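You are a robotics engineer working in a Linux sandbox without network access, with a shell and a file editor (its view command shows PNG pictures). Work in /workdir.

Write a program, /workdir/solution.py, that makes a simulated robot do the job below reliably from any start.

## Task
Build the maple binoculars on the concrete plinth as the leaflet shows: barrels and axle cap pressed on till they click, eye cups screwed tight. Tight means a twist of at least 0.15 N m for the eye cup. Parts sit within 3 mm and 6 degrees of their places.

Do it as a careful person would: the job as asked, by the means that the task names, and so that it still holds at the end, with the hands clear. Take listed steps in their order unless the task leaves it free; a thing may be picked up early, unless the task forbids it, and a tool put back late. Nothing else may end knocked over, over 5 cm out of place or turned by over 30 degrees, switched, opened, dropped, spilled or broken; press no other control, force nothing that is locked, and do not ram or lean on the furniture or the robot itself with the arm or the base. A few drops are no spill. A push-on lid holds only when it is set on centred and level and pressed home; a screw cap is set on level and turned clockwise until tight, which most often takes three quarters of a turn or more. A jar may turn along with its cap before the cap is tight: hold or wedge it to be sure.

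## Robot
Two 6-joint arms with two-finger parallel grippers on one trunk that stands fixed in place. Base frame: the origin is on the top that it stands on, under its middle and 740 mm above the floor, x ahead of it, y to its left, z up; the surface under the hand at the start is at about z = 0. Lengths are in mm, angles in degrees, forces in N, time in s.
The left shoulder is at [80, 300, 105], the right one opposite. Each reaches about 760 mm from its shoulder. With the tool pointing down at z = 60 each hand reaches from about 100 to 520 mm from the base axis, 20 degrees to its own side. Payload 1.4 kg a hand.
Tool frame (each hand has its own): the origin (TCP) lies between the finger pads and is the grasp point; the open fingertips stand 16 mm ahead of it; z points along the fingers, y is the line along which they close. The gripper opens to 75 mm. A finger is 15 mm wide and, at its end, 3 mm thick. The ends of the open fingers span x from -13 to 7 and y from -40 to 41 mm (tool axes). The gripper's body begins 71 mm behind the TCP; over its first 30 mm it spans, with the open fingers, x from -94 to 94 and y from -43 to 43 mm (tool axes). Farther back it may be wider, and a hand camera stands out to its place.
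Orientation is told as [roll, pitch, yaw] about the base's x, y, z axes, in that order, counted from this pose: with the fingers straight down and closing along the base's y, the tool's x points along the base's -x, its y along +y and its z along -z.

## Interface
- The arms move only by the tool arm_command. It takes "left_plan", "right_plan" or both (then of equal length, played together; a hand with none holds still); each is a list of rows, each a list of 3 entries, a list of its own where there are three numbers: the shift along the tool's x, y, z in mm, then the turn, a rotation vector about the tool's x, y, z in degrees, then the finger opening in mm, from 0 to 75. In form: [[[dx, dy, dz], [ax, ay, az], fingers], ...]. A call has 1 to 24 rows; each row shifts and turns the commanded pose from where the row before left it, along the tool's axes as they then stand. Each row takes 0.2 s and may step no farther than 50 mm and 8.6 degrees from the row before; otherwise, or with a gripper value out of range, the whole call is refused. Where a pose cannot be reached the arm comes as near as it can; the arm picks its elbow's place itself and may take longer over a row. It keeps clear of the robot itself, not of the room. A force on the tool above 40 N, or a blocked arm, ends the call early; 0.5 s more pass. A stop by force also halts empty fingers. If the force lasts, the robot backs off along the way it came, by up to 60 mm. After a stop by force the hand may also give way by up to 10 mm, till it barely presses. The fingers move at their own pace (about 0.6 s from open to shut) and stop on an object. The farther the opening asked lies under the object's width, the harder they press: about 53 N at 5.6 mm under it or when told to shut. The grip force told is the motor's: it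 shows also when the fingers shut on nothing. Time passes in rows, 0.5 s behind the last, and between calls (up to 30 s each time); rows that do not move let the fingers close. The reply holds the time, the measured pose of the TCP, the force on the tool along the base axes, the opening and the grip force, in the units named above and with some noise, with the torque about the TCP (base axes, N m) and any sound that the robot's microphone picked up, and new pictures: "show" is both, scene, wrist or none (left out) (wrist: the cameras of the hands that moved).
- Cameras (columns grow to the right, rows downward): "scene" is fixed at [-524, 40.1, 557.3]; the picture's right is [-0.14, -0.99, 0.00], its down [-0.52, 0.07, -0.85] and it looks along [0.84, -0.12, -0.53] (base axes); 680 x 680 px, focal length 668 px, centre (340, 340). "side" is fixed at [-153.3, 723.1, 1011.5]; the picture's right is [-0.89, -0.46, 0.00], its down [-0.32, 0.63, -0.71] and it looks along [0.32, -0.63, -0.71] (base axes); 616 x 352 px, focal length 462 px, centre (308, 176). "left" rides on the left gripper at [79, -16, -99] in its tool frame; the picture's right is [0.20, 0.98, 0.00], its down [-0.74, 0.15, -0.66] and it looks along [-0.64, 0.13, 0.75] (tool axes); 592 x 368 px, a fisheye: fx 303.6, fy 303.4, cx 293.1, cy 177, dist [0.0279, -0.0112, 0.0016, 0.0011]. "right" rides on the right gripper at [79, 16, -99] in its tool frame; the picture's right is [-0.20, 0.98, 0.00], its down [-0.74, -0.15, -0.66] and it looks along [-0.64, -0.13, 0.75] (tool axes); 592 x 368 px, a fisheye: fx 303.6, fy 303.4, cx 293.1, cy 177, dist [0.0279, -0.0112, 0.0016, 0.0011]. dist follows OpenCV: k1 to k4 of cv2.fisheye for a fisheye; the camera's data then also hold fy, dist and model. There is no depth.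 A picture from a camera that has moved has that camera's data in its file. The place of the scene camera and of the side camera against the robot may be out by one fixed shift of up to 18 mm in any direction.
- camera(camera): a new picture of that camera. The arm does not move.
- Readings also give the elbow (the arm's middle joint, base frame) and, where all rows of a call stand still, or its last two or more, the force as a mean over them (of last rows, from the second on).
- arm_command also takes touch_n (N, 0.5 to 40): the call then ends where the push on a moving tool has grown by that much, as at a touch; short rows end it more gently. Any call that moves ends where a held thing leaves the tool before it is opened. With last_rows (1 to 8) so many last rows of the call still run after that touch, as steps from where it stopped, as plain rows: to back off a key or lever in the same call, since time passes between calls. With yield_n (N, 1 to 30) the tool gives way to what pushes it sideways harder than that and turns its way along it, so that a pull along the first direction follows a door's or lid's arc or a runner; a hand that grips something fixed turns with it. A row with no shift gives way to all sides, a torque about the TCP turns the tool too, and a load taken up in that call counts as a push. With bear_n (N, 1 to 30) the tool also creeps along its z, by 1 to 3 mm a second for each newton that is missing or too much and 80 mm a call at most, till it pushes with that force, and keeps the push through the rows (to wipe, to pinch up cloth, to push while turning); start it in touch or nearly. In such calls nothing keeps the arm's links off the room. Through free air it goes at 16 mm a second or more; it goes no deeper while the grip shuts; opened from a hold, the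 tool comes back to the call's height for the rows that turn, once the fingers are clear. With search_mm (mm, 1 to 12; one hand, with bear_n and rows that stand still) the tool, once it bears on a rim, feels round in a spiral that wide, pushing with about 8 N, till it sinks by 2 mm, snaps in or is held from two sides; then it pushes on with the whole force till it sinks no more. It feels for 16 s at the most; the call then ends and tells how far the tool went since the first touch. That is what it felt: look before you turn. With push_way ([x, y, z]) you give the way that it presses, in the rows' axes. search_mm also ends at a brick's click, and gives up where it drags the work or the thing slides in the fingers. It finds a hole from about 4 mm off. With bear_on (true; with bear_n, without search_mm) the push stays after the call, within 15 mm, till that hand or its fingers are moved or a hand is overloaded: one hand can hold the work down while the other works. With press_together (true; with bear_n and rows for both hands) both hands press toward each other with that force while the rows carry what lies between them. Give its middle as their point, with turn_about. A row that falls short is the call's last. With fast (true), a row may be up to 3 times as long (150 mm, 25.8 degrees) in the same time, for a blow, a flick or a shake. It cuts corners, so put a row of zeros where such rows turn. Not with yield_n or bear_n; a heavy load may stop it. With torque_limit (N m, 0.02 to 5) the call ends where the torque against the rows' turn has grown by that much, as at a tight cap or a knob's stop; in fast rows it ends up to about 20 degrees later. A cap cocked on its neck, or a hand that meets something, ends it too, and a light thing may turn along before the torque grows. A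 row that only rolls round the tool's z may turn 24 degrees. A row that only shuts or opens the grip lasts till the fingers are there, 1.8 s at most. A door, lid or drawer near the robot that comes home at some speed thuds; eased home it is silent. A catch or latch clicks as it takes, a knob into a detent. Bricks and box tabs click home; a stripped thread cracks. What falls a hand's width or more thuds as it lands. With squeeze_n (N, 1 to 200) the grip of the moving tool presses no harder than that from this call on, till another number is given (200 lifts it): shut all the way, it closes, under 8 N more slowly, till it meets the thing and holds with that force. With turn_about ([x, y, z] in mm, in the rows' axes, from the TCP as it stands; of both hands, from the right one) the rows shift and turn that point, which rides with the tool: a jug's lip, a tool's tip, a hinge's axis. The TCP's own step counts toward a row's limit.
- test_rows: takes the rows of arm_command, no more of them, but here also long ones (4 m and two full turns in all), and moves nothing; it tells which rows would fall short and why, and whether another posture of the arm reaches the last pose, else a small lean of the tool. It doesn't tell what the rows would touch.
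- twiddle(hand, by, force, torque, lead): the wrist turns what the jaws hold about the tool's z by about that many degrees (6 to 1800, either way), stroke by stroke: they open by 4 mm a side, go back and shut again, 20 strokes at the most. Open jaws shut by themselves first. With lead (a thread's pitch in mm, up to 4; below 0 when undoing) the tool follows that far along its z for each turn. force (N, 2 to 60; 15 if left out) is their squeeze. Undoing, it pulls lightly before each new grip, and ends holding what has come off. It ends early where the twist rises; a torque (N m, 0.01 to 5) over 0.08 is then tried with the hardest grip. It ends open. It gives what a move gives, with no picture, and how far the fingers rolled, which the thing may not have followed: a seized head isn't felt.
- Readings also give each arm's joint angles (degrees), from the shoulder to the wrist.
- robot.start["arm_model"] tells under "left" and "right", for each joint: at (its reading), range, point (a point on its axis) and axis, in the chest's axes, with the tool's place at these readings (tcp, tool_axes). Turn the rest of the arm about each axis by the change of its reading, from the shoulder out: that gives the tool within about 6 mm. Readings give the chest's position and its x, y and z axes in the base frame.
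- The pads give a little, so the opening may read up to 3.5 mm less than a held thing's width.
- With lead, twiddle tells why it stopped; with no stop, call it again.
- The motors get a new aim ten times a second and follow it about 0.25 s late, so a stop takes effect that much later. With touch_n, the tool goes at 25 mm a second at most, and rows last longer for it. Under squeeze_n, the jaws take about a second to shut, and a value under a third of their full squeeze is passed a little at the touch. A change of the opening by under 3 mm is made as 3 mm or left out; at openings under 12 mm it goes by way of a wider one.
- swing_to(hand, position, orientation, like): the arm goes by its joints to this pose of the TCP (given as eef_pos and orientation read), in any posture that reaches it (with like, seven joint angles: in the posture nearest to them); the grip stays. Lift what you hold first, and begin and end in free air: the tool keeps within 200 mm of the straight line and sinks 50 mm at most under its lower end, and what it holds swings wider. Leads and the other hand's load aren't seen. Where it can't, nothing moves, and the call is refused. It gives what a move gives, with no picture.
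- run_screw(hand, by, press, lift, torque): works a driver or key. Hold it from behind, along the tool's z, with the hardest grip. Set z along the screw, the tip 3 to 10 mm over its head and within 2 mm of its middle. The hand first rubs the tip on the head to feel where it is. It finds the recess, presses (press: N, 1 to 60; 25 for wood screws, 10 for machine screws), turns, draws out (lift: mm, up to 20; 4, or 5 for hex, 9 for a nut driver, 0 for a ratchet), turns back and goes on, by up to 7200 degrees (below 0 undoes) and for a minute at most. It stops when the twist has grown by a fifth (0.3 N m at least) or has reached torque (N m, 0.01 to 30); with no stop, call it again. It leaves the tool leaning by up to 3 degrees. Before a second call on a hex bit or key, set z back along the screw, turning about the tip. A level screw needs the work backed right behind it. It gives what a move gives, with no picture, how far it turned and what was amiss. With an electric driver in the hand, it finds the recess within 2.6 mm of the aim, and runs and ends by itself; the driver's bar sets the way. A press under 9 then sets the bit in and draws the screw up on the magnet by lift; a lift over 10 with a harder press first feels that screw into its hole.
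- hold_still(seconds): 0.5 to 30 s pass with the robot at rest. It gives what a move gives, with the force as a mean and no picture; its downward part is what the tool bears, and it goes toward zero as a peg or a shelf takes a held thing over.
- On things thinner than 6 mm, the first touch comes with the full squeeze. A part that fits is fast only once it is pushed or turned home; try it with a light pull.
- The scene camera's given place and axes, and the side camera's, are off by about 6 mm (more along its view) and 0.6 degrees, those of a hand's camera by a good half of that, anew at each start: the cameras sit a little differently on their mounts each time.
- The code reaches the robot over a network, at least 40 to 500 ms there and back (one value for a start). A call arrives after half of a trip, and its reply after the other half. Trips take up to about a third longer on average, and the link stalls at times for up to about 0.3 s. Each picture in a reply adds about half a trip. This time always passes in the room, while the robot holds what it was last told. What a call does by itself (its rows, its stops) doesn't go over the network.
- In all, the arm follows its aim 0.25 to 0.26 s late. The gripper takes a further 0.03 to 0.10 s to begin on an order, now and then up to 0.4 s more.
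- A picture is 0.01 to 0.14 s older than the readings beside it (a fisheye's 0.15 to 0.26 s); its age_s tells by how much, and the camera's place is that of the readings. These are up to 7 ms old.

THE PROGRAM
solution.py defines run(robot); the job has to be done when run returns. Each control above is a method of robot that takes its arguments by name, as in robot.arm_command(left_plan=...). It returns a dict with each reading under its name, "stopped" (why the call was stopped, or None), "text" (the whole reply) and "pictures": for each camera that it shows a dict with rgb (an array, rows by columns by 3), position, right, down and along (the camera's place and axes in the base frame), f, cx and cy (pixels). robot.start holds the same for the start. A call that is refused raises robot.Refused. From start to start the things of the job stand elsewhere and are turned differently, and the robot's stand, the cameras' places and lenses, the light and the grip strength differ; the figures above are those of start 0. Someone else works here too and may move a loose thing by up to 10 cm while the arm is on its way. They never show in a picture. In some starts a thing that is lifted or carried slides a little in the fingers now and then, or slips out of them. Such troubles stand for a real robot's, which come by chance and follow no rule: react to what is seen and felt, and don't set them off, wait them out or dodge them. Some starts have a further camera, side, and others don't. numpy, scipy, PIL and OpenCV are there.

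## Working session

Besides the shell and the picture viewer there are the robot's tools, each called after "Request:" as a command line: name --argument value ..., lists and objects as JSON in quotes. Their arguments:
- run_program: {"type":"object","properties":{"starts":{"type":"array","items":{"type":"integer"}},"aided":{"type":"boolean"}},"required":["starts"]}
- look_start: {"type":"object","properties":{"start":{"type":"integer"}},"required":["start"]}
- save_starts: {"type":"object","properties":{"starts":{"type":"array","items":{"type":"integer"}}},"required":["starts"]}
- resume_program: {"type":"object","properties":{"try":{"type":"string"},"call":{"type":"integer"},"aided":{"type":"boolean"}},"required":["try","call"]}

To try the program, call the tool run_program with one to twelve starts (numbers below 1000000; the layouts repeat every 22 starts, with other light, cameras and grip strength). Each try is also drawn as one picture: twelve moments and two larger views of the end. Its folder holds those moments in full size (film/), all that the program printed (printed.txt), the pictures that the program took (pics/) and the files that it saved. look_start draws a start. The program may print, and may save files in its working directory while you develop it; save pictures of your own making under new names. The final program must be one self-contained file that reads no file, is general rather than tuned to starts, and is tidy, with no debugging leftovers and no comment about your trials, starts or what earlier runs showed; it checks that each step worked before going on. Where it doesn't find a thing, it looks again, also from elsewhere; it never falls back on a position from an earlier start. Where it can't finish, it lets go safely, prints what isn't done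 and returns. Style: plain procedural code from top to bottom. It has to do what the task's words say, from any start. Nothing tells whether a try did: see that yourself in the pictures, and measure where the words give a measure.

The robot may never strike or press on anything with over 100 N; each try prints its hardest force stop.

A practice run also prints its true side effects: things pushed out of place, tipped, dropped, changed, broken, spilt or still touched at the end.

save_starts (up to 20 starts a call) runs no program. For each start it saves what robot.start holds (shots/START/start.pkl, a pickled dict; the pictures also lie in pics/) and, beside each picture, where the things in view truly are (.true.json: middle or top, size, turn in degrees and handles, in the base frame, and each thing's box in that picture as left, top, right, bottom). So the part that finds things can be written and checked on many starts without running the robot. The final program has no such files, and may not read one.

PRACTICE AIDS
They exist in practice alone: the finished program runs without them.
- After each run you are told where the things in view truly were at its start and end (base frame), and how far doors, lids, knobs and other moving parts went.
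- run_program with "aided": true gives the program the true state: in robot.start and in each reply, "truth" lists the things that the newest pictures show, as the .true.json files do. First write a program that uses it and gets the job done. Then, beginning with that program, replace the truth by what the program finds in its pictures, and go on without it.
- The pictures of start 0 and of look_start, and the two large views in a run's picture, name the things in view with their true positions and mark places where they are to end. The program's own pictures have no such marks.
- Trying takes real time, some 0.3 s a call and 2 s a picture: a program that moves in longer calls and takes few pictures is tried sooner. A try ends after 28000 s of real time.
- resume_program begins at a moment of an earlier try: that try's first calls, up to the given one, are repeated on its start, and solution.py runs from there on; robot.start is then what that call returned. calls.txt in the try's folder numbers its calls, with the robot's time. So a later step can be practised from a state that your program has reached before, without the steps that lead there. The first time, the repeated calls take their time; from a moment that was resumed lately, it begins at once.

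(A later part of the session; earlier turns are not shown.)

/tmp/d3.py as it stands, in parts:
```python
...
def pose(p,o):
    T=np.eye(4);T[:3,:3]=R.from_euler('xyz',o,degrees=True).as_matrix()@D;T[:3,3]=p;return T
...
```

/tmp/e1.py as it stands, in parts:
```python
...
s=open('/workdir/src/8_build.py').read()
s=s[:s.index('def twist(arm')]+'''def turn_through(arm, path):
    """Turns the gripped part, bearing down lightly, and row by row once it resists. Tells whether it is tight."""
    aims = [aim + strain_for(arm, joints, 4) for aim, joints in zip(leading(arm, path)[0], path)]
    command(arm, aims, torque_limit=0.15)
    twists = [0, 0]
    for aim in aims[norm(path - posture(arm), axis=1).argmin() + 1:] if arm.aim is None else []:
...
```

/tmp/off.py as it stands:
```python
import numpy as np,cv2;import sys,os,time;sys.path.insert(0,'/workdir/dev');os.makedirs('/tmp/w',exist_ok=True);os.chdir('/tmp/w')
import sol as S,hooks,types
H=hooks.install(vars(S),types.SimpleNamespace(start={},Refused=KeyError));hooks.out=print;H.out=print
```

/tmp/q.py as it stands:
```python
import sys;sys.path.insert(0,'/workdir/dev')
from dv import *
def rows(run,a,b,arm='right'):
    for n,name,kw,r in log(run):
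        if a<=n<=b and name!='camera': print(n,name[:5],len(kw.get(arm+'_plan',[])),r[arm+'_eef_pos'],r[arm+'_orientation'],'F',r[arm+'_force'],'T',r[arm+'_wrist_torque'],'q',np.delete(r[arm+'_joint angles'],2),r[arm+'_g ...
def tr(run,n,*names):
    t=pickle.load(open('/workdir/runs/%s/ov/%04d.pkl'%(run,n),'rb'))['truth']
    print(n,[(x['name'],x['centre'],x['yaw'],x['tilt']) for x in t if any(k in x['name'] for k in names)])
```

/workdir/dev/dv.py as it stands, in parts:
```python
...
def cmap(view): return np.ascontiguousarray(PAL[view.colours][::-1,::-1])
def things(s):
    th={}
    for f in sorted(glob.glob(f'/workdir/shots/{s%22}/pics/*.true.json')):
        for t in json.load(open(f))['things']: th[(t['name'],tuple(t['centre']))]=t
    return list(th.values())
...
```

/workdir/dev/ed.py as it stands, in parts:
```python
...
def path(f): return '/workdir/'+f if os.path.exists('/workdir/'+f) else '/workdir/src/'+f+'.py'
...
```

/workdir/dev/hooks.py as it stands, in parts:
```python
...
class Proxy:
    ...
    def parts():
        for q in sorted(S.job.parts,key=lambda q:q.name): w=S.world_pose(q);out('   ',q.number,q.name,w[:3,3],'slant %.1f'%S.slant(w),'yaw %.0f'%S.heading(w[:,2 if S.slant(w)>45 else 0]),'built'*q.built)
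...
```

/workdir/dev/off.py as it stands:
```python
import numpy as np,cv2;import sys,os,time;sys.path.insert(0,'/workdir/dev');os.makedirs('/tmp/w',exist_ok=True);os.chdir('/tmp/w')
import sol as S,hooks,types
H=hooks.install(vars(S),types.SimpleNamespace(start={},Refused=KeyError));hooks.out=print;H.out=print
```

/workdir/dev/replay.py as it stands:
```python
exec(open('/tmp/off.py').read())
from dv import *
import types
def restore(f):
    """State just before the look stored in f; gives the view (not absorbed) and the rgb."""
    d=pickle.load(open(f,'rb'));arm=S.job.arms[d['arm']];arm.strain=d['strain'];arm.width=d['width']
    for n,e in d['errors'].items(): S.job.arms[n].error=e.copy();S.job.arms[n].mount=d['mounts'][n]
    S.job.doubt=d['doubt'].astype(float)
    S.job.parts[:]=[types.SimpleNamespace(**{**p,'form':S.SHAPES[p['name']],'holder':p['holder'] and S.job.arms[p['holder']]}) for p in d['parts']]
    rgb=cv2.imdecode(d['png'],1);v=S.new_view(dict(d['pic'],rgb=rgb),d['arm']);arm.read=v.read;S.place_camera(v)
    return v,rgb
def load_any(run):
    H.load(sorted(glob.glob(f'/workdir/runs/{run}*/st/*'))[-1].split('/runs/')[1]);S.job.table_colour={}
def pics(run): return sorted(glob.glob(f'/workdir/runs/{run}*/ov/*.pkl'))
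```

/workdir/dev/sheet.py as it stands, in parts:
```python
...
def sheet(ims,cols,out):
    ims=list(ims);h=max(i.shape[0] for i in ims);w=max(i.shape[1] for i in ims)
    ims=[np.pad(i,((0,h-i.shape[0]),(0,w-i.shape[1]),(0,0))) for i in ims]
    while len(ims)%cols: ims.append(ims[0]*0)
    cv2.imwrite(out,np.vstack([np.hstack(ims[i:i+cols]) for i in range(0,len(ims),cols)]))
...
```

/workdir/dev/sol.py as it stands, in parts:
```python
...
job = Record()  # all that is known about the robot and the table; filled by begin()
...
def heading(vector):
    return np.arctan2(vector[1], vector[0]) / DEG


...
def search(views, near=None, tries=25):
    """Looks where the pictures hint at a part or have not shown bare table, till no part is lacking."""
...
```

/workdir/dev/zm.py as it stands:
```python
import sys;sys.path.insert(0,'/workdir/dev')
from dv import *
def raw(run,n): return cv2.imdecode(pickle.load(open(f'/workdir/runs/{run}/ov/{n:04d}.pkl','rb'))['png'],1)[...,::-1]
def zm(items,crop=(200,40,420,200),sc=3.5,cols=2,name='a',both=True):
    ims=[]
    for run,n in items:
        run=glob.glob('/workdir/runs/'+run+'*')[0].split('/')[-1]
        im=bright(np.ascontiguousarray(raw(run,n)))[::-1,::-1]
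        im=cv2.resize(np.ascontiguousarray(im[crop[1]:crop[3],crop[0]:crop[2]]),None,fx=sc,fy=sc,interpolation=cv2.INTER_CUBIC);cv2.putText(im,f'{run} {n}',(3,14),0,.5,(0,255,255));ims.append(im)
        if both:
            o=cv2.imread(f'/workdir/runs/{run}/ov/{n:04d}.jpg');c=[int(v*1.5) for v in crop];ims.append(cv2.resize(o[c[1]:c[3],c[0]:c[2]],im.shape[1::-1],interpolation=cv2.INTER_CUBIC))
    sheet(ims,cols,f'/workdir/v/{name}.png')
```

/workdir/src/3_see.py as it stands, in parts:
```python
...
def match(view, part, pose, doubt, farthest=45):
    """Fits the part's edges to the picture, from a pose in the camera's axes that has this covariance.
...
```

```bash
cd /workdir; cat > dev/pecks.py <<'E'
import glob,re,sys,collections
R=collections.defaultdict(list)
for f in sorted(sum([glob.glob(f'/workdir/runs/{a}*/log.txt') for a in sys.argv[1:]],[])):
    name=None
    for l in open(f):
        m=re.match(r'\[(\d+)\] +(\w+) ?(.*)',l)
        if not m: continue
        if m[2]=='engage' and '->' not in m[3]: name=m[3].strip();P=[];n0=int(m[1]);R[name].append([f.split('/')[-2],P,False,0])
        elif m[2]=='line_up' and name: P.append([float(x) for x in re.search(r'got \[(.*?)\]',l)[1].split()])
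        elif m[2]=='engage' and name: R[name][-1][2:]=True,int(m[1])-n0
for k,v in R.items():
    print(k)
    print('   '+'; '.join('%s:%s%s(%d)'%(r.split('start')[1],'' if ok else 'FAIL ',' '.join('%.1f,%.1f'%tuple(p) for p in (P if len(P)<5 else P[:2]+P[-1:]))+('' if len(P)<5 else ' x%d'%len(P)),n) for r,P,ok,n in v))
E
python3 dev/pecks.py 033
```

```text
lens hood
   25:0.4,0.2(17); 25:-0.3,-0.1(4); 29:-0.0,-0.2(2); 29:-0.2,0.1(10); 30:0.0,0.2(5); 30:-0.2,0.3(5); 31:-0.0,0.1(11); 31:0.2,-0.1 -1.3,-0.2(31); 32:0.0,0.0(7); 32:0.1,-0.0(5); 33:0.2,0.1(10); 33:-0.2,0.1(17); 35:-0.1,-0.2(7); 35:0.1,0.3(14); 37:0.1,-0.3(4); 37:-0.2,0.1(7); 39:-0.3,-0.1(24); 39:0.0,-0.1(5)
lens
   25:0.1,0.0(16); 25:0.2,0.1(5); 29:-0.3,-0.1(7); 29:0.1,-0.0(7); 30:-0.0,0.0(11); 30:-0.1,-0.1(4); 31:0.1,0.2(7); 31:0.4,0.1(25); 32:0.3,0.2(6); 32:-0.2,0.1(4); 33:0.2,-0.1(13); 33:-0.1,-0.1(8); 35:-0.1,-0.1(8); 35:-0.2,-0.0(8); 37:-0.1,-0.1(8); 37:-0.1,-0.0(16); 39:-0.3,0.1(6); 39:-0.0,-0.1(5)
barrel
   25:-0.3,0.0(15); 25:0.2,-0.0(10); 29:-0.1,0.1(18); 29:-0.0,0.1(9); 30:-0.1,0.0(7); 30:-0.3,0.1(15); 31:-0.0,0.1(14); 31:FAIL 0.3,1.9 0.4,1.6 4.0,0.9 x16(0); 31:0.3,-0.0 -3.1,2.2 -4.7,0.5 x7(224); 32:-0.0,0.2(22); 32:-0.1,-0.1(12); 33:FAIL 0.5,0.2 7.0,0.1 -2.7,0.3 x16(0); 35:-0.2,0.0(16); 35:FAIL 0.2,0.1 -0.8,-0.2 -2.8,-0.7 x16(0); 37:-0.2,-0.1(9); 37:0.1,0.0(21); 39:0.1,-0.3(13); 39:-0.2,-0.1(15)
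bridge
   25:-0.1,-0.1(10); 29:0.5,-0.2(4); 30:-0.3,0.1(10); 31:-0.6,-0.4(23); 32:-0.2,-0.3(10); 37:-0.3,0.2(16); 39:0.3,0.2(4)
prism housing
   25:-0.1,0.2(13); 25:0.2,0.1(17); 29:0.1,-0.1(8); 29:-0.2,0.2(10); 30:FAIL -0.1,-0.2 -0.8,-0.2 -1.2,-1.1 x16(0); 31:0.1,0.1(2); 31:1.1,0.5(24); 32:0.2,0.1(8); 32:0.1,-0.0(10); 37:1.1,-1.2(24); 37:0.1,-0.1(10); 39:-0.0,-0.2(2); 39:-0.2,0.1(7)
yoke
   25:0.4,-0.1(9); 29:0.5,0.1(22); 31:-0.6,-1.1(25); 32:-0.1,-0.3(5); 37:-0.2,-0.1(8); 39:-0.0,0.1(8)
focus ring
   25:-0.2,0.3(13); 29:0.1,0.1(9); 31:-0.0,-0.0(20); 32:-0.2,-0.0(3); 37:-0.2,-0.2(5); 39:-0.0,-0.2(11)
dioptre ring
   25:-0.1,-0.0(7); 29:0.2,-0.0 -1.0,0.2 -2.5,0.3 x7(101); 31:-0.6,-1.1(25); 32:-0.0,-0.2(5); 37:0.0,-0.1 0.9,0.1 0.9,-0.5 x9(238); 39:0.3,-0.1 -0.5,0.3(27)
axle cap
   25:-0.5,-0.1(14); 29:-2.5,0.0 -0.1,0.2(59); 31:-0.2,-0.1(10); 32:-0.2,-0.0(8); 37:0.3,0.1(8); 39:-0.1,-0.0(16)
long eyepiece
   25:-0.1,-0.1(19); 29:0.6,-0.3(24); 31:0.4,-0.1(18); 32:0.0,0.0(7); 37:-0.1,0.2(14); 39:0.5,-0.0(9)
short eyepiece
   25:0.4,-0.1(11); 29:FAIL -0.5,-0.1 0.9,0.0 -4.2,-1.5 x16(0); 31:-0.0,0.3(26); 32:0.1,0.1(11); 37:0.2,-0.1(8); 39:-0.1,0.1(11)
eye cup
   25:0.0,0.3(14); 25:0.1,0.1(14); 31:0.1,0.1(22); 31:0.0,-0.3(17); 32:-0.1,0.1(13); 32:-0.2,0.1(7); 37:-0.1,-0.1(11); 37:-0.3,0.0(4); 39:0.3,-0.0(10); 39:-0.0,-0.1(11)
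```

```bash
cd /workdir; awk '/=== 7 prism/{f=1} f' runs/033_start30/log.txt | grep -v "stops so far" | cut -c1-190 | head -64
```

```text
[282] carry_out === 7 prism housing cpu 20 real 557
[282]  pick right prism housing5 at [ 416. -562.] slant 0 w 48 cost 4.3 tilt 25 q [-39.  28.  93.  38. -13. -31.] -> [ 357. -156.  111.] slant 0 q [ 22.   4.  99.  62. -19. -48.]
[285]   look r 18  
[287]   look r 18  
[292]   settle 4 steps [ 0.52  0.96 -3.21  0.4   0.39 -0.05] -> [ 0.04  0.21  0.67 -0.36 -0.18 -0.25] 0.8
[294]   look r 18  
[295]  pick -> width 46.5 in hand off plan [-0.07 -0.6  -0.13  0.35 -0.14 -0.02]
[295]  put_on prism housing
[298]   look r 18 HELD 45% step [ 0.66  1.35 -1.33 -1.19  0.56 -1.95] bri2:100 bar3:89 hou5:46
[300]   look r 18 HELD lost bri2:94 bar3:84
[302]   settle 1 steps [ 1.45 -0.67  0.51  0.15 -0.27 -0.05] -> [ 0.39 -0.92  0.36  0.09 -0.03 -0.14] 0.7
[302]   engage prism housing
[303]     look r 18 HELD lost bri2:96 bar3:89
[305]     settle 2 steps [-0.53 -0.32 -0.88  0.29 -0.45 -0.03] -> [ 0.05 -0.33 -0.35  0.22 -0.86  0.73] 1.3
[306]     look r 18 HELD lost bri2:95 bar3:85
[307]     settle 1 steps [ 0.14 -0.63 -0.05  0.19 -0.91  0.71] -> [-0.15  0.02  0.04  0.38 -0.84  0.77] 0.9
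[308]     look r 18 HELD lost bri2:96 bar3:91
[310]     settle 2 steps [-0.18  0.22  0.07  0.43 -0.84  0.77] -> [-0.03 -0.1   0.03  0.33 -0.87  0.74] 0.9
[311]     look r 18 HELD lost bri2:98 bar3:87
[313]     settle 2 steps [-0.07  0.26  0.02  0.31 -0.93  0.83] -> [-0.17  0.31  0.03  0.33 -0.89  0.75] 1.4
[314]     look r 18 HELD lost bri2:96 bar3:87
[314]    line_up -> PECK want [0.03 0.01] got [-0.06 -0.19] yaw 0.00 -0.73
[315]    dip -> al/ac [0.61 0.7 ] over-top 0.5 over-seat 12.2 tilt [ 0.67 -0.52] yaw -0.5 F [-2.7, -1.4, -0.9] w 46.0 
[316]    dip -> al/ac [0.08 0.57] over-top 5.1 over-seat 16.8 tilt [0.02 0.03] yaw -0.6 F [3.8, -0.9, 1.2] w 46.0 
[317]     look r 18 HELD lost bri2:94 bar3:98
[319]     settle 2 steps [-0.37 -0.43 -1.68  0.24 -0.42  0.67] -> [ 0.89  0.39 -0.29  0.54 -0.79  0.22] 3.1
[320]     look r 18 HELD 47% step [ 0.35  1.39 -0.67 -1.24  0.56 -1.04] bri2:96 bar3:79 hou5:47
[322]     settle 2 steps [ 1.31  0.89 -0.31  0.53 -0.97  0.28] -> [ 0.24 -0.62 -0.15  0.17 -0.84  0.12] 2.2
[323]     look r 18 HELD 46% step [ 0.26  1.27 -0.34 -1.4   0.5  -3.28] bri2:93 bar3:98 hou5:46
[325]     settle 2 steps [ 0.05 -1.09 -0.66  0.06 -0.6   0.06] -> [-0.15  0.14  0.15  0.45 -0.61 -0.03] 0.7
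[326]     look r 18 HELD lost bri2:95 bar3:91
[326]    line_up -> PECK want [-0.86  0.1 ] got [-0.79 -0.24] yaw 0.00 -0.01
[327]    dip -> al/ac [-0.12  0.6 ] over-top 0.4 over-seat 12.1 tilt [ 0.64 -0.38] yaw 0.2 F [-2.1, -1.1, 0.2] w 46.0 
[328]    dip -> al/ac [-0.68  0.63] over-top 6.7 over-seat 18.4 tilt [-0.23  0.4 ] yaw 0.1 F [4.0, 1.0, 1.4] w 46.0 
[329]     look r 18 HELD lost bri2:96 bar3:95
[331]     settle 2 steps [ 0.41  1.23 -3.22  0.22 -0.06 -0.03] -> [-1.1   0.08 -4.15  0.13  0.48 -0.16] 4.5
[332]     look r 18 HELD lost bri2:97 bar3:98
[334]     settle 2 steps [-1.    0.8  -3.96  0.14  0.32 -0.01] -> [ 0.1   0.14 -0.51  0.18 -0.57 -0.09] 0.6
[335]     look r 18 HELD lost bri2:96 bar3:98
[337]     settle 2 steps [-0.26 -0.28 -1.15  0.09 -0.37 -0.17] -> [-0.25  0.36 -1.25 -0.15 -0.63  0.49] 1.7
[338]     look r 18 HELD 46% step [ 0.99  1.07 -1.23 -0.78  0.87 -0.37] bri2:96 bar3:83 hou5:46
[340]     settle 2 steps [ 0.45 -0.62 -0.84 -0.15 -0.82  0.37] -> [ 0.09  0.03 -0.57  0.4  -0.53  0.13] 0.4
[341]     look r 18 HELD lost bri2:95 bar3:98
[342]     settle 1 steps [-0.36  0.97 -0.22  0.5  -0.49  0.24] -> [ 0.03 -0.3   0.74  0.23 -0.78  0.03] 1.0
[343]     look r 18 HELD 45% step [ 0.07  1.24 -0.11  2.28  0.76  0.02] bri2:96 bar3:94 hou5:45
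[343]    line_up -> PECK want [0.64 0.09] got [0.82 0.14] yaw 0.00 -0.10
[344]    dip -> al/ac [1.22 0.05] over-top 1.3 over-seat 12.9 tilt [ 0.32 -0.44] yaw -0.2 F [0.5, -1.1, 2.2] w 46.0 
[345]    dip -> al/ac [0.46 0.69] over-top 7.7 over-seat 19.3 tilt [-0.55  0.34] yaw -0.2 F [2.1, 0.2, 1.0] w 46.0 
[346]     look r 18 HELD lost bri2:96 bar3:93
[348]     settle 2 steps [-0.71 -1.46 -3.12 -0.09  0.01  0.14] -> [ 0.05 -0.45  0.56  0.42 -0.77  0.2 ] 1.5
[349]     look r 18 HELD 50% step [ 0.12  1.34 -0.58 -1.12  0.22 -0.13] bri2:96 bar3:91 hou5:51
[349]    line_up -> PECK want [-1.23  0.34] got [-1.31  0.56] yaw 0.00 -0.21
[350]    dip -> al/ac [-0.5   0.92] over-top 1.1 over-seat 12.8 tilt [ 0.73 -0.42] yaw -0.1 F [-2.3, -0.6, 0.7] w 46.0 
[351]    dip -> al/ac [-1.41  1.25] over-top 6.9 over-seat 18.5 tilt [-0.07  0.27] yaw -0.2 F [1.7, -0.4, -0.1] w 46.0 
[352]     look r 18 HELD lost bri2:96 bar3:89
[354]     settle 2 steps [ 0.51  0.48 -2.75  0.29 -0.25  0.15] -> [ 0.15 -0.06 -0.07  0.37 -0.6  -0.34] 0.6
[355]     look r 18 HELD lost bri2:97 bar3:94
[355]    line_up -> PECK want [-0.32  0.54] got [-0.48  0.63] yaw 0.00 0.35
[356]    dip -> al/ac [-0.38 -0.03] over-top 0.9 over-seat 12.5 tilt [ 0.66 -0.22] yaw 0.3 F [-2.0, -0.7, 0.7] w 46.0 
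[357]    dip -> al/ac [-0.59  0.28] over-top 5.5 over-seat 17.1 tilt [0.02 0.35] yaw 0.3 F [0.5, -0.2, -0.8] w 46.0 
[358]     look r 18 HELD lost bri2:96 bar3:96
[360]     settle 2 steps [ 0.16 -1.49 -1.31  0.28 -0.31 -0.31] -> [ 0.02 -0.12 -1.13  0.63 -0.39  0.46] 0.8
[361]     look r 18 HELD 46% step [ 0.17  1.46 -0.54 -1.55  0.21 -2.99] bri2:95 bar3:85 hou5:47
[362]     settle 1 steps [ 0.42  0.06 -0.77  0.74 -0.43  0.46] -> [ 0.03  0.15 -0.2   0.83 -0.37  0.1 ] 0.6
```

```bash
cd /workdir; awk '/=== 11 diop/{f=1} /=== 12/{f=0} f' runs/033_start37/log.txt | grep -v "stops so far" | cut -c1-170 | awk 'NR<22 || /line_up|dip|engage|PLACED/' | head -70
```

```text
[472] carry_out === 11 dioptre ring cpu 29 real 788
[472]  pick left dioptre ring5 at [343. -80.] slant 0 w 26 cost 7.8 tilt 35 q [-45.  44.  71.  56.  34.  72.] -> [ 277. -136.  154.] slant 0 q [-62.  28.  64.  54.   2.  
[474]   look l 18  bri0:79 bar1:84 bar2:86 yok3:88 hoo13:100 hou14:72 hou15:75 hoo16:80
[476]   look l 18  bar1:80 bar2:77 rin5:91 hoo13:81 hoo16:66 cap17:98
[482]   settle 5 steps [ 0.2  -1.83 -1.98 -0.01 -0.22 -0.03] -> [-0.43  0.58 -0.62  0.28  0.08  0.13] 0.9
[484]   look l 18  bar1:97 bar2:80 rin5:86 hoo13:72 hoo16:84 cap17:93
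[485]  pick -> width 24.8 in hand off plan [ 1.95  0.81 -0.35  0.31  0.51 -0.65]
[485]  put_on dioptre ring
[487]   look l 18 HELD 97% step [ 0.87 -0.08 -0.77 -0.1   1.14  0.08] bri0:77 yok3:88 rin5:97 rin8:65 hou14:86
[489]   look l 18 HELD 93% step [ 0.86 -0.07 -0.72 -0.11  1.33  0.09] bri0:84 yok3:84 rin5:93 rin8:71 hou14:90 hou15:70
[491]   settle 1 steps [ 1.32 -1.19  1.82 -0.35 -0.15  0.08] -> [ 0.41  0.29 -0.08  0.17 -0.04 -0.44] 0.4
[491]   engage dioptre ring
[492]     look l 18 HELD 97% step [ 0.86 -0.05 -0.75 -0.2   1.24  0.15] bri0:90 yok3:73 rin5:97 rin8:78 hou14:90 hou15:68
[494]     settle 2 steps [-0.79  0.61 -2.02 -0.05 -0.13 -0.44] -> [-0.09  0.64 -1.4   0.5  -1.44 -2.76] 2.9
[495]     look l 18 HELD 97% step [ 0.82 -0.1  -0.55  0.26  1.48 -0.17] bri0:92 yok3:73 rin5:97 rin8:71 hou14:91 hou15:73
[497]     settle 2 steps [ 1.33  1.43 -1.58  0.63 -1.56 -2.61] -> [ 0.25 -0.13  0.77 -0.39 -0.4  -0.44] 1.3
[498]     look l 18 HELD 93% step [ 0.81 -0.08 -0.62  0.14  1.25 -0.09] bri0:77 yok3:80 rin5:93 rin8:79 hou14:89 hou15:86
[500]     settle 2 steps [-0.18 -0.73  1.12 -0.51 -0.39 -0.46] -> [ 0.43 -0.85 -0.72  0.06 -0.41 -0.85] 2.7
[501]     look l 18 HELD 91% step [ 0.85 -0.1  -0.62  0.24  1.5  -0.16] bri0:94 yok3:71 rin5:92 rin8:86 hou14:88 hou15:81
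[503]     settle 2 steps [ 0.42 -0.97 -0.79  0.11 -0.51 -0.92] -> [ 0.13 -0.3   0.88  0.13 -0.57 -1.  ] 1.6
[504]     look l 18 HELD 85% step [ 4.46 -0.08 -0.18 -0.85 -4.32  0.53] SLID bri0:87 yok3:70 rin5:86 rin8:78 hou14:90 hou15:81
[515]    line_up -> PECK want [ 0.08 -0.14] got [ 0.02 -0.07] yaw 0.00 0.00
[516]    dip -> al/ac [-1.38  0.03] over-top -0.7 over-seat 34.5 tilt [-5.31 -0.09] yaw 0.0 F [-0.6, 0.4, -0.1] w 24.0 
[517]    dip -> al/ac [-0.66  0.34] over-top -1.0 over-seat 34.2 tilt [-5.43 -0.18] yaw 0.0 F [2.1, -2.5, 2.5] w 24.0 
[518]    dip -> al/ac [-2.18  0.33] over-top 4.9 over-seat 40.1 tilt [-6.09 -0.13] yaw 0.0 F [3.4, -7.3, 4.6] w 24.0 
[542]    line_up -> PECK want [1.04 0.05] got [0.9  0.08] yaw 0.00 0.00
[543]    dip -> al/ac [0.46 0.47] over-top -0.2 over-seat 35.1 tilt [-6.2 -0.2] yaw 0.0 F [0.1, -0.7, 0.5] w 24.0 
[544]    dip -> al/ac [ 0.1  -0.77] over-top 3.9 over-seat 39.2 tilt [-6.77 -0.09] yaw 0.0 F [4.0, -6.5, 4.8] w 24.0 
[568]    line_up -> PECK want [-0.82  0.03] got [-1.28  0.1 ] yaw 0.00 0.00
[569]    dip -> al/ac [-1.32  0.1 ] over-top 0.6 over-seat 36.1 tilt [-6.24 -0.17] yaw 0.0 F [0.6, 1.0, 0.6] w 24.0 
[570]    dip -> al/ac [-3.08  0.1 ] over-top 9.7 over-seat 45.1 tilt [-7.32 -0.09] yaw 0.0 F [-0.2, -0.6, 0.0] w 24.0 
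[594]    line_up -> PECK want [-0.56  0.19] got [-1.37  0.32] yaw 0.00 0.00
[595]    dip -> al/ac [-1.83  0.35] over-top -0.7 over-seat 34.8 tilt [-6.2  -0.47] yaw 0.0 F [2.6, -2.9, 3.2] w 24.0 
[596]    dip -> al/ac [-2.54  0.41] over-top -1.6 over-seat 33.9 tilt [-5.99 -0.49] yaw 0.0 F [-2.4, 4.3, -4.0] w 24.0 
[597]    dip -> al/ac [-4.38  0.28] over-top 8.8 over-seat 44.3 tilt [-7.29 -0.33] yaw 0.0 F [1.0, -2.6, 1.9] w 24.0 
[621]    line_up -> PECK want [-0.41  0.06] got [-1.88  0.21] yaw 0.00 0.00
[622]    dip -> al/ac [-2.73  1.43] over-top -2.4 over-seat 33.2 tilt [-6.42 -0.38] yaw 0.0 F [-0.5, 0.6, -0.5] w 24.0 
[623]    dip -> al/ac [-2.68  1.12] over-top -1.8 over-seat 33.7 tilt [-6.55 -0.42] yaw 0.0 F [1.9, -4.5, 3.3] w 24.0 
[624]    dip -> al/ac [-4.18  2.  ] over-top 6.3 over-seat 41.8 tilt [-7.51 -0.33] yaw 0.0 F [2.5, -6.5, 4.7] w 24.0 
[648]    line_up -> PECK want [1.79 0.03] got [1.52 0.06] yaw 0.00 0.00
[649]    dip -> al/ac [ 0.57 -0.7 ] over-top -0.6 over-seat 35.0 tilt [-7.5 -0.2] yaw 0.0 F [0.5, 0.2, 0.3] w 24.0 
[650]    dip -> al/ac [-0.38 -1.6 ] over-top 4.2 over-seat 39.8 tilt [-8.06 -0.03] yaw 0.0 F [2.2, -4.6, 2.1] w 24.0 
[674]    line_up -> PECK want [-0.06  0.54] got [-0.02  0.56] yaw 0.00 0.00
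[675]    dip -> al/ac [-0.85 -0.2 ] over-top -0.5 over-seat 35.1 tilt [-7.39 -0.52] yaw 0.0 F [0.7, -0.8, 0.2] w 24.0 
[676]    dip -> al/ac [-2.04 -0.2 ] over-top 5.9 over-seat 41.6 tilt [-8.16 -0.38] yaw 0.0 F [2.4, -2.7, 2.7] w 24.0 
[700]    line_up -> PECK want [-0.37 -0.57] got [-0.29 -0.6 ] yaw 0.00 0.00
[701]    dip -> al/ac [-1.05 -1.69] over-top -1.2 over-seat 34.4 tilt [-7.4   0.24] yaw 0.0 F [-0.3, 2.2, -0.7] w 24.0 
[702]    dip -> al/ac [-1.1  -2.44] over-top -1.2 over-seat 34.4 tilt [-7.4   0.28] yaw 0.0 F [-0.5, 0.8, -0.5] w 24.0 
[703]    dip -> al/ac [-2.96 -2.15] over-top 8.8 over-seat 44.4 tilt [-8.59  0.37] yaw 0.0 F [-0.2, 1.3, -1.0] w 24.0 
[727]    line_up -> PECK want [ 0.7 -0.6] got [ 0.94 -0.53] yaw 0.00 0.00
[728]    dip -> al/ac [ 1.15 -1.35] over-top -2.5 over-seat 33.1 tilt [-7.89 -0.06] yaw 0.0 F [-1.1, 2.0, -0.9] w 24.0 
[729]    dip -> al/ac [ 1.65 -2.16] over-top -5.9 over-seat 29.7 tilt [-7.49 -0.03] yaw 0.0 F [2.9, -4.8, 3.6] w 24.0 
[729]   engage -> al/ac [ 1.65 -2.16] over-top -5.9 over-seat 29.7 tilt [-7.49 -0.03] yaw 0.0 F [2.9, -4.8, 3.6] w 24.0
[733] carry_out -> PLACED dioptre ring [-0.47 -0.7  -0.62  0.  ] slant 0.1
```

```bash
cd /workdir; python3 - <<'E'
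import sys;sys.path.insert(0,'dev')
from zm import *
zm([('033_start30',285),('033_start30',287),('033_start30',303)],crop=(150,130,450,368),sc=2.2,cols=2,name='a')
E
python3 - <<'E'
exec(open('/tmp/q.py').read())
tr('033_start30',287,'housing');tr('033_start30',303,'housing','barrel')
E
grep -n "housing" runs/033_start30/log.txt | head -5
```

```text
287 [('prism housing', [579.0, 75.0, 39.0], 61.0, 0), ('prism housing', [408.0, -555.0, 39.0], 154.0, 0)]
303 [('prism housing', [579.0, 75.0, 39.0], 61.0, 0), ('prism housing', [353.0, -156.0, 165.0], -124.0, 1), ('maple barrel', [353.0, -150.0, 86.0], -72.0, 0), ('maple barrel', [322.0, -250.0, 86.0], -116.0, 0)]
31:    5 prism housing [ 407.4  -567.21    0.1 ] slant 0.1 yaw 126 
32:    7 prism housing [577.61  64.22   0.03] slant 0.0 yaw 5 
226:[282] carry_out === 7 prism housing cpu 20 real 557
227:[282]  pick right prism housing5 at [ 416. -562.] slant 0 w 48 cost 4.3 tilt 25 q [-39.  28.  93.  38. -13. -31.] -> [ 357. -156.  111.] slant 0 q [ 22.   4.  99.  62. -19. -48.]
233:[295]  put_on prism housing
```

View /workdir/v/a.png

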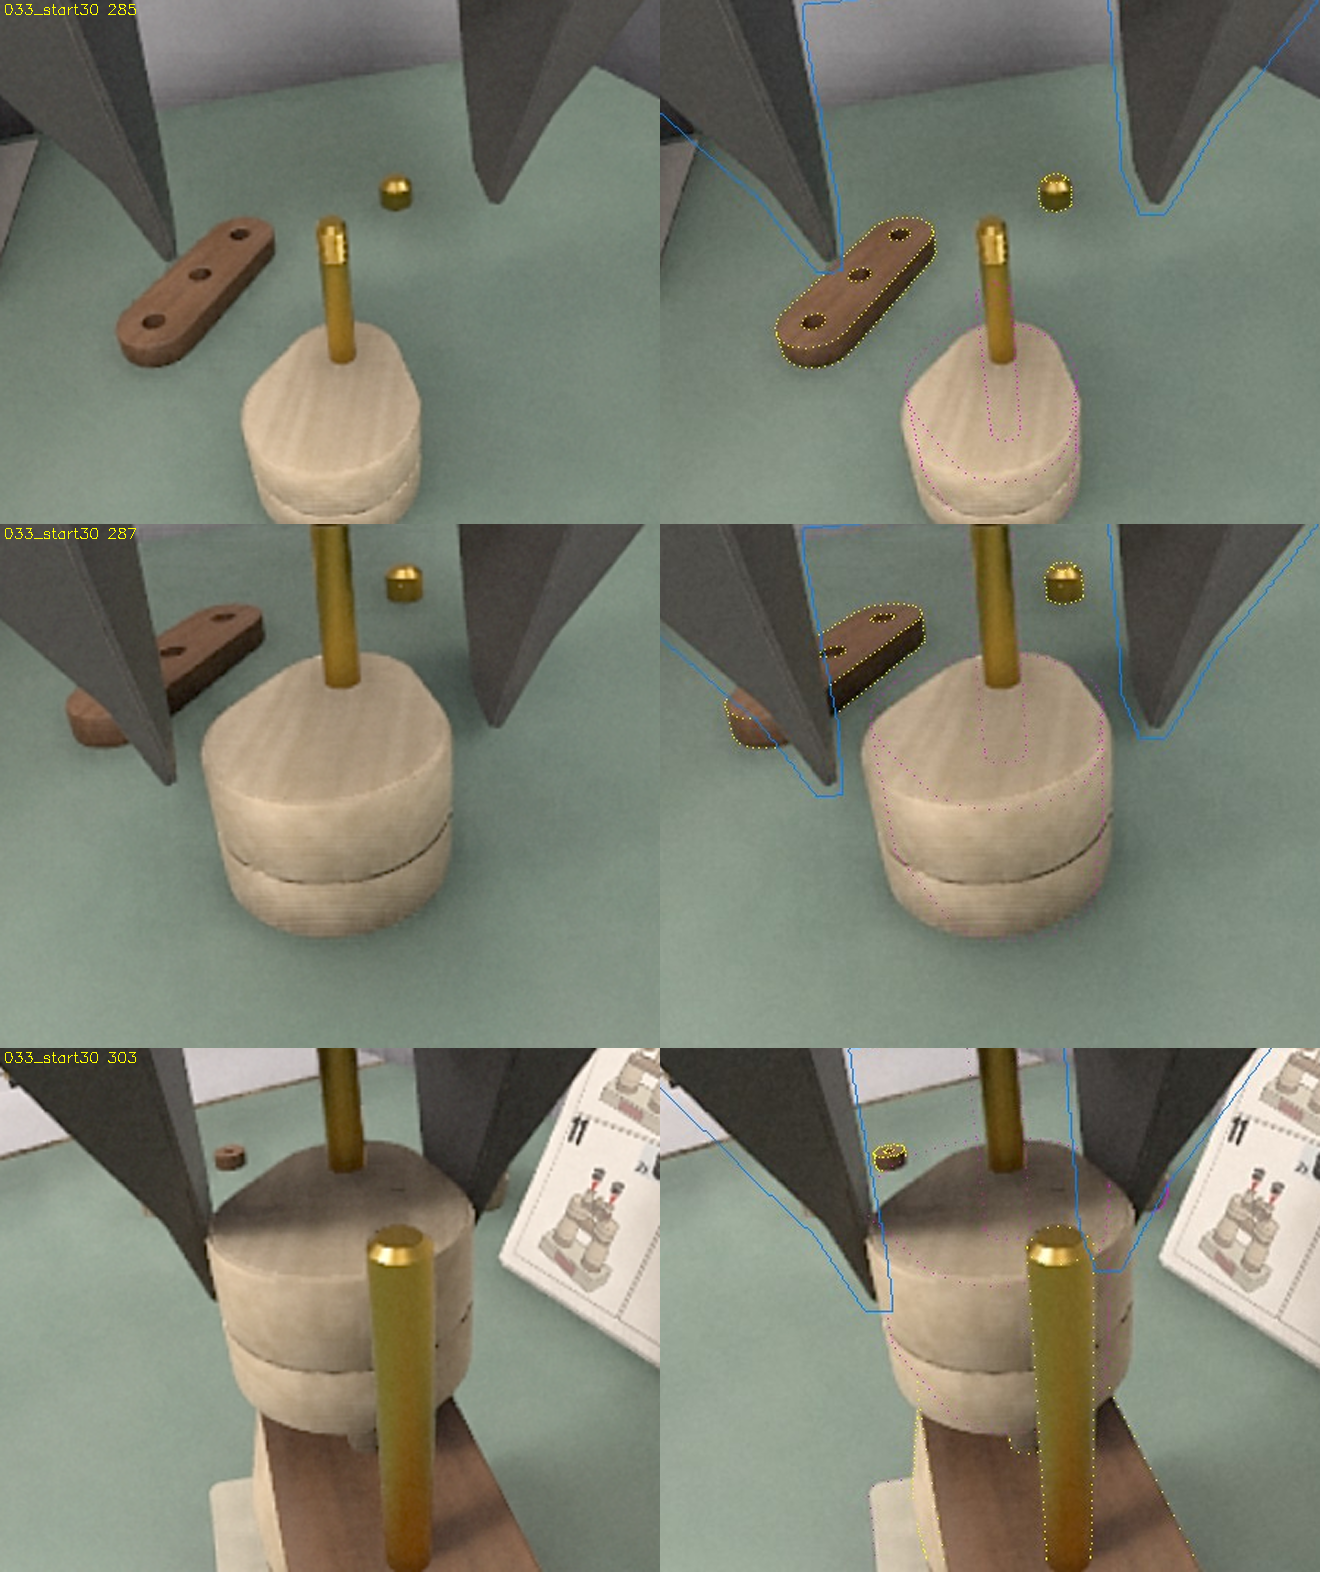

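```bash
cd /workdir; cat > /tmp/sv.py <<'E'
exec(open('/workdir/dev/replay.py').read())
for run in sys.argv[1:]:
    print('==',run);load_any(run);s=int(run.split('start')[1])
    H.parts()
    print('   truth:',[(t['name'],t['centre'][:2],t['tilt']) for t in sorted(things(s),key=lambda t:t['name'])])
    print('   leaflet',S.job.leaflet[1].pose[:2,3],S.heading(S.job.leaflet[1].pose[:,0]))
E
python3 /tmp/sv.py 033_start22 033_start36 033_start38; for r in 22 36 38; do grep -v "stops so" runs/033_start$r/log.txt | cut -c1-100 | awk '{printf "%s | ", $0} END{print ""}' | cut -c1-1800; done
```

```text
== 033_start22
    15 axle cap [ 438.14 -289.68   -0.06] slant 0.0 yaw 0 
    6 barrel [ 651.8  -228.74   31.82] slant 101.1 yaw 9 
    12 barrel [ 198.93 -205.69   31.56] slant 101.1 yaw 155 
    1 bridge [317.93 -26.61  -0.04] slant 0.2 yaw 117 
    14 dioptre ring [ 535.85 -336.41    0.1 ] slant 0.1 yaw -0 
    7 eye cup [ 352.53 -392.01   -0.05] slant 0.1 yaw -0 
    16 eye cup [-24.36 191.86  -0.01] slant 0.0 yaw -0 
    11 focus ring [222.36 163.03  -0.05] slant 0.0 yaw -0 
    5 lens [ 212.05 -436.69   -0.  ] slant 0.1 yaw 0 
    8 lens [185.21 227.77   0.02] slant 0.1 yaw -0 
    2 lens hood [ 262.9  -324.12   -0.02] slant 0.0 yaw -0 
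    13 lens hood [  48.55 -143.69    0.1 ] slant 0.0 yaw 0 
    0 plinth [212.09 -71.35   0.28] slant 0.1 yaw 132 
    4 prism housing [92.26 91.54  0.02] slant 0.0 yaw 3 
    10 prism housing [ 708.   -345.41   -0.07] slant 0.1 yaw -159 
    9 short eyepiece [ 78.74 -78.59   0.01] slant 0.0 yaw 0 
    3 yoke [ 362.36 -261.53   -0.02] slant 0.1 yaw 27 
   truth: [('axle bridge', [331.0, -27.0], 0), ('concrete plinth', [227.0, -72.0], 0), ('dioptre ring', [553.0, -333.0], 0), ('eye cup', [-13.0, 186.0], 0), ('eyepiece yoke', [378.0, -261.0], 0), ('focus ring', [233.0, 161.0], 0), ('lens hood', [64.0, -147.0], 0), ('lens hood', [280.0, -325.0], 0), ('long eyepiece', [94.0, -82.0], 0), ('maple barrel', [181.0, -192.0], 101), ('maple barrel', [703.0, -218.0], 101), ('objective lens', [195.0, 225.0], 0), ('objective lens', [231.0, -438.0], 0), ('prism housing', [111.0, 93.0], 0), ('prism housing', [718.0, -339.0], 0), ('short eyepiece', [495.0, -250.0], 0)]
   leaflet [428. -32.] 47.5
== 033_start36
    16 axle cap [ 566.6  -400.85   -0.05] slant 0.0 yaw 0 
    8 barrel [127.45 -94.31  32.  ] slant 102.1 yaw 107 
    10 barrel [ 552.36 -320.83    0.03] slant 0.1 yaw 0 
    1 bridge [278.41 -40.44   0.03] slant 0.0 yaw 34 
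    12 dioptre ring [ 466.37 -442.39    0.03] slant 0.0 yaw 0 
    5 eye cup [219.33 100.52  -0.1 ] slant 0.1 yaw 0 
    7 eye cup [ 411.26 -476.72   -0.14] slant 0.0 yaw -0 
    9 focus ring [111.16  98.    -0.  ] slant 0.0 yaw 0 
    6 lens [386.68 180.3   -0.01] slant 0.1 yaw 0 
    14 lens [ 210.97 -246.6    -0.02] slant 0.0 yaw -0 
    2 lens hood [ 353.85 -385.91    0.06] slant 0.2 yaw 0 
    13 long eyepiece [173.76  -2.86   0.06] slant 0.0 yaw -0 
    0 plinth [ 367.65 -202.8     0.22] slant 0.1 yaw 140 
    3 prism housing [ 481.28 -118.34   -0.06] slant 0.2 yaw 158 
    4 prism housing [ 600.97 -557.58   -0.03] slant 0.1 yaw -118 
    15 short eyepiece [ 665.71 -371.53   -0.01] slant 0.1 yaw 0 
    11 yoke [ 190.17 -324.62    0.01] slant 0.0 yaw 127 
   truth: [('axle bridge', [286.0, -43.0], 0), ('concrete plinth', [375.0, -205.0], 0), ('dioptre ring', [473.0, -444.0], 0), ('eye cup', [228.0, 98.0], 0), ('eyepiece yoke', [479.0, -287.0], 0), ('focus ring', [120.0, 96.0], 0), ('lens hood', [195.0, -345.0], 0), ('lens hood', [361.0, -388.0], 0), ('long eyepiece', [182.0, -5.0], 0), ('maple barrel', [125.0, -61.0], 101), ('maple barrel', [559.0, -323.0], 0), ('objective lens', [395.0, 177.0], 0), ('objective lens', [219.0, -247.0], 0), ('prism housing', [483.0, -118.0], 0), ('prism housing', [605.0, -565.0], 0), ('short eyepiece', [672.0, -374.0], 0)]
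   leaflet [508. -64.] 46.0
== 033_start38
    8 barrel [117.53  19.33  31.22] slant 101.1 yaw -57 
    10 barrel [ 381.08 -225.84   31.65] slant 101.4 yaw 63 
    7 eye cup [485.34 146.38  -0.02] slant 0.0 yaw -0 
    9 focus ring [189.01 173.22  -0.03] slant 0.0 yaw -0 
    3 lens [318.88 -27.2    0.01] slant 0.1 yaw 0 
    11 lens [ 220.02 -373.24    0.  ] slant 0.0 yaw 0 
    2 lens hood [ 262.51 -287.18   -0.03] slant 0.0 yaw 0 
    5 lens hood [ 419.35 -454.19   -0.05] slant 0.0 yaw 0 
    6 long eyepiece [387.63 177.01   0.07] slant 0.0 yaw 0 
    0 plinth [ 220.61 -152.84    0.1 ] slant 0.1 yaw 156 
    1 prism housing [379.45 247.43  -0.04] slant 0.1 yaw 2 
    4 yoke [426.7  -52.57  -0.01] slant 0.0 yaw 74 
   truth: [('axle bridge', [436.0, -30.0], 0), ('concrete plinth', [218.0, -153.0], 0), ('dioptre ring', [424.0, -549.0], 0), ('eye cup', [481.0, 148.0], 0), ('eyepiece yoke', [401.0, -355.0], 0), ('focus ring', [185.0, 173.0], 0), ('lens hood', [261.0, -286.0], 0), ('lens hood', [418.0, -452.0], 0), ('long eyepiece', [383.0, 178.0], 0), ('maple barrel', [135.0, -12.0], 101), ('maple barrel', [395.0, -192.0], 101), ('objective lens', [316.0, -26.0], 0), ('objective lens', [218.0, -373.0], 0), ('prism housing', [381.0, 248.0], 0), ('prism housing', [97.0, -520.0], 0), ('short eyepiece', [226.0, -458.0], 0)]
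   leaflet [ 508. -224.] -0.5
[6]  look r 9  pli0:90 | [8]  look r 10  pli0:96 | [10]  look r 11  pli0:100 | [13]  look r 11  pli0:95 | [15]  look r 11   | [18]  look l 4  pli0:57 | [20]  look l 5   | [22]  look l 6   | [25]  look l 6   | [27]  look l 6   | [28]  search ['dioptre ring', 'axle cap', 'long eyepiece', 'eye cup'] | [31]   look r 16   | [33]   look r 16   | [36]   look l 16   | [39]   look l 16  pli0:94 | [41]   look l 17  pli0:94 | [46]   look r 17   | [49]   look r 17  pli0:94 bar12:80 | [52]   look r 17   | [54]   look r 17   | [56]   look r 17   | [58]   look r 17   | [60]   look r 17   | [62]   look r 17   | [64]   look r 17   | [66]   look r 17   | [68]   look r 17   | [70]   look r 17   | [72]   look r 17   | [74]   look r 17   | [76]   look r 17   | [78]   look r 17   | [80]   look r 17   | [82]   look r 17   | [84]   look r 17   | [86]   look r 17   | [86] PRINT Stopping: not found: long eyepiece. | [86] finish  | [89]  PRINT Not done: all steps. | 
[7]  look r 8  pli0:85 | [9]  look r 10  pli0:89 | [11]  look r 12  pli0:87 | [14]  look r 13  pli0:92 | [16]  look r 13   | [19]  look l 9  pli0:83 | [21]  look l 11  pli0:82 | [23]  look l 12  pli0:77 | [26]  look l 12   | [28]  look l 12   | [29]  search ['lens hood', 'axle cap', 'short eyepiece'] | [31]   look r 17  pli0:99 | [33]   look r 17  pli0:98 | [35]   look r 17  pli0:100 | [37]   look r 17  pli0:94 | [39]   look r 17  pli0:99 | [41]   look r 17  pli0:99 | [45]   look l 17   | [49]   look r 17  pli0:96 | [51]   look r 17  pli0:98 | [53]   look r 17  pli0:96 | [55]   look r 17  pli0:99 | [57]   look r 17  pli0:100 | [59]   look r 17  pli0:99 | [61]   look r 17  pli0:100 | [63]   look r 17  pli0:100 | [65]   look r 17  pli0:100 | [67]   look r 17  pli0:87 | [69]   look r 17  pli0:100 | [71]   look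 r 17  pli0:98 | [73]   look r 17  pli0:98 | [75]   look r 17  pli0:97 | [77]   look r 17  pli0:98 | [79]   look r 17  pli0:98 | [81]   look r 17  pli0:98 | [83]   look r 17  pli0:99 | [83] PRINT Stopping: not found: lens hood. | [83] finish  | [85]  PRINT Not done: all steps. | 
[6]  look r 0   | [8]  look r 0   | [10]  look r 0   | [13]  look r 0   | [15]  look r 0   | [18]  look l 8  pli0:90 | [20]  look l 10  pli0:88 | [22]  look l 11   | [25]  look l 11   | [27]  look l 11   | [28]  search ['lens', 'bridge', 'prism housing', 'dioptre ring', 'axle cap', 'short eyepiece', 'eye  | [30]   look r 11   | [32]   look r 11   | [34]   look r 11   | [37]   look r 11   | [39]   look r 11   | [42]   look r 11  pli0:86 | [44]   look r 11   | [47]   look l 11   | [50]   look l 11  pli0:89 | [55]   look r 11   | [57]   look r 11   | [59]   look r 11   | [61]   look r 11   | [63]   look r 11   | [67]   look l 11   | [71]   look r 11  pli0:79 | [74]   look r 11   | [77]   look r 11   | [80]   look r 11   | [83]   look r 11   | [86]   look l 11  pli0:91 | [89]   look l 12  pli0:93 | [94]   look r 12   | [96]   look r 12   | [99]   look r 12   | [99] PRINT Stopping: not found: bridge, prism housing, dioptre ring, axle cap, short eyepiece, eye c | [99] finish  | [101]  PRINT Not done: all steps. | 
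```

```bash
cd /workdir; cat > /tmp/sv2.py <<'E'
exec(open('/workdir/dev/replay.py').read())
run=sys.argv[1];load_any(run);ims=[]
for n in map(int,sys.argv[2:]):
    v,rgb=restore(f'/workdir/runs/{run}/ov/{n:04d}.pkl');print(n,np.array(S.job.table_colour[v.arm.name]),rgb.mean((0,1)))
    ims+=[np.ascontiguousarray(rgb[::-1,::-1,::-1]),cmap(v)]
sheet(ims,2,'/workdir/v/a.png')
E
python3 /tmp/sv2.py 033_start38 6 8 30 18
```

```text
6 [-0.08  0.02  4.41] [126.74 111.52  95.44]
8 [-0.08  0.02  4.41] [105.42  93.04  80.79]
30 [-0.08  0.02  4.41] [80.28 75.87 64.64]
18 [-0.09 -0.15  4.72] [92.94 91.04 83.34]
```

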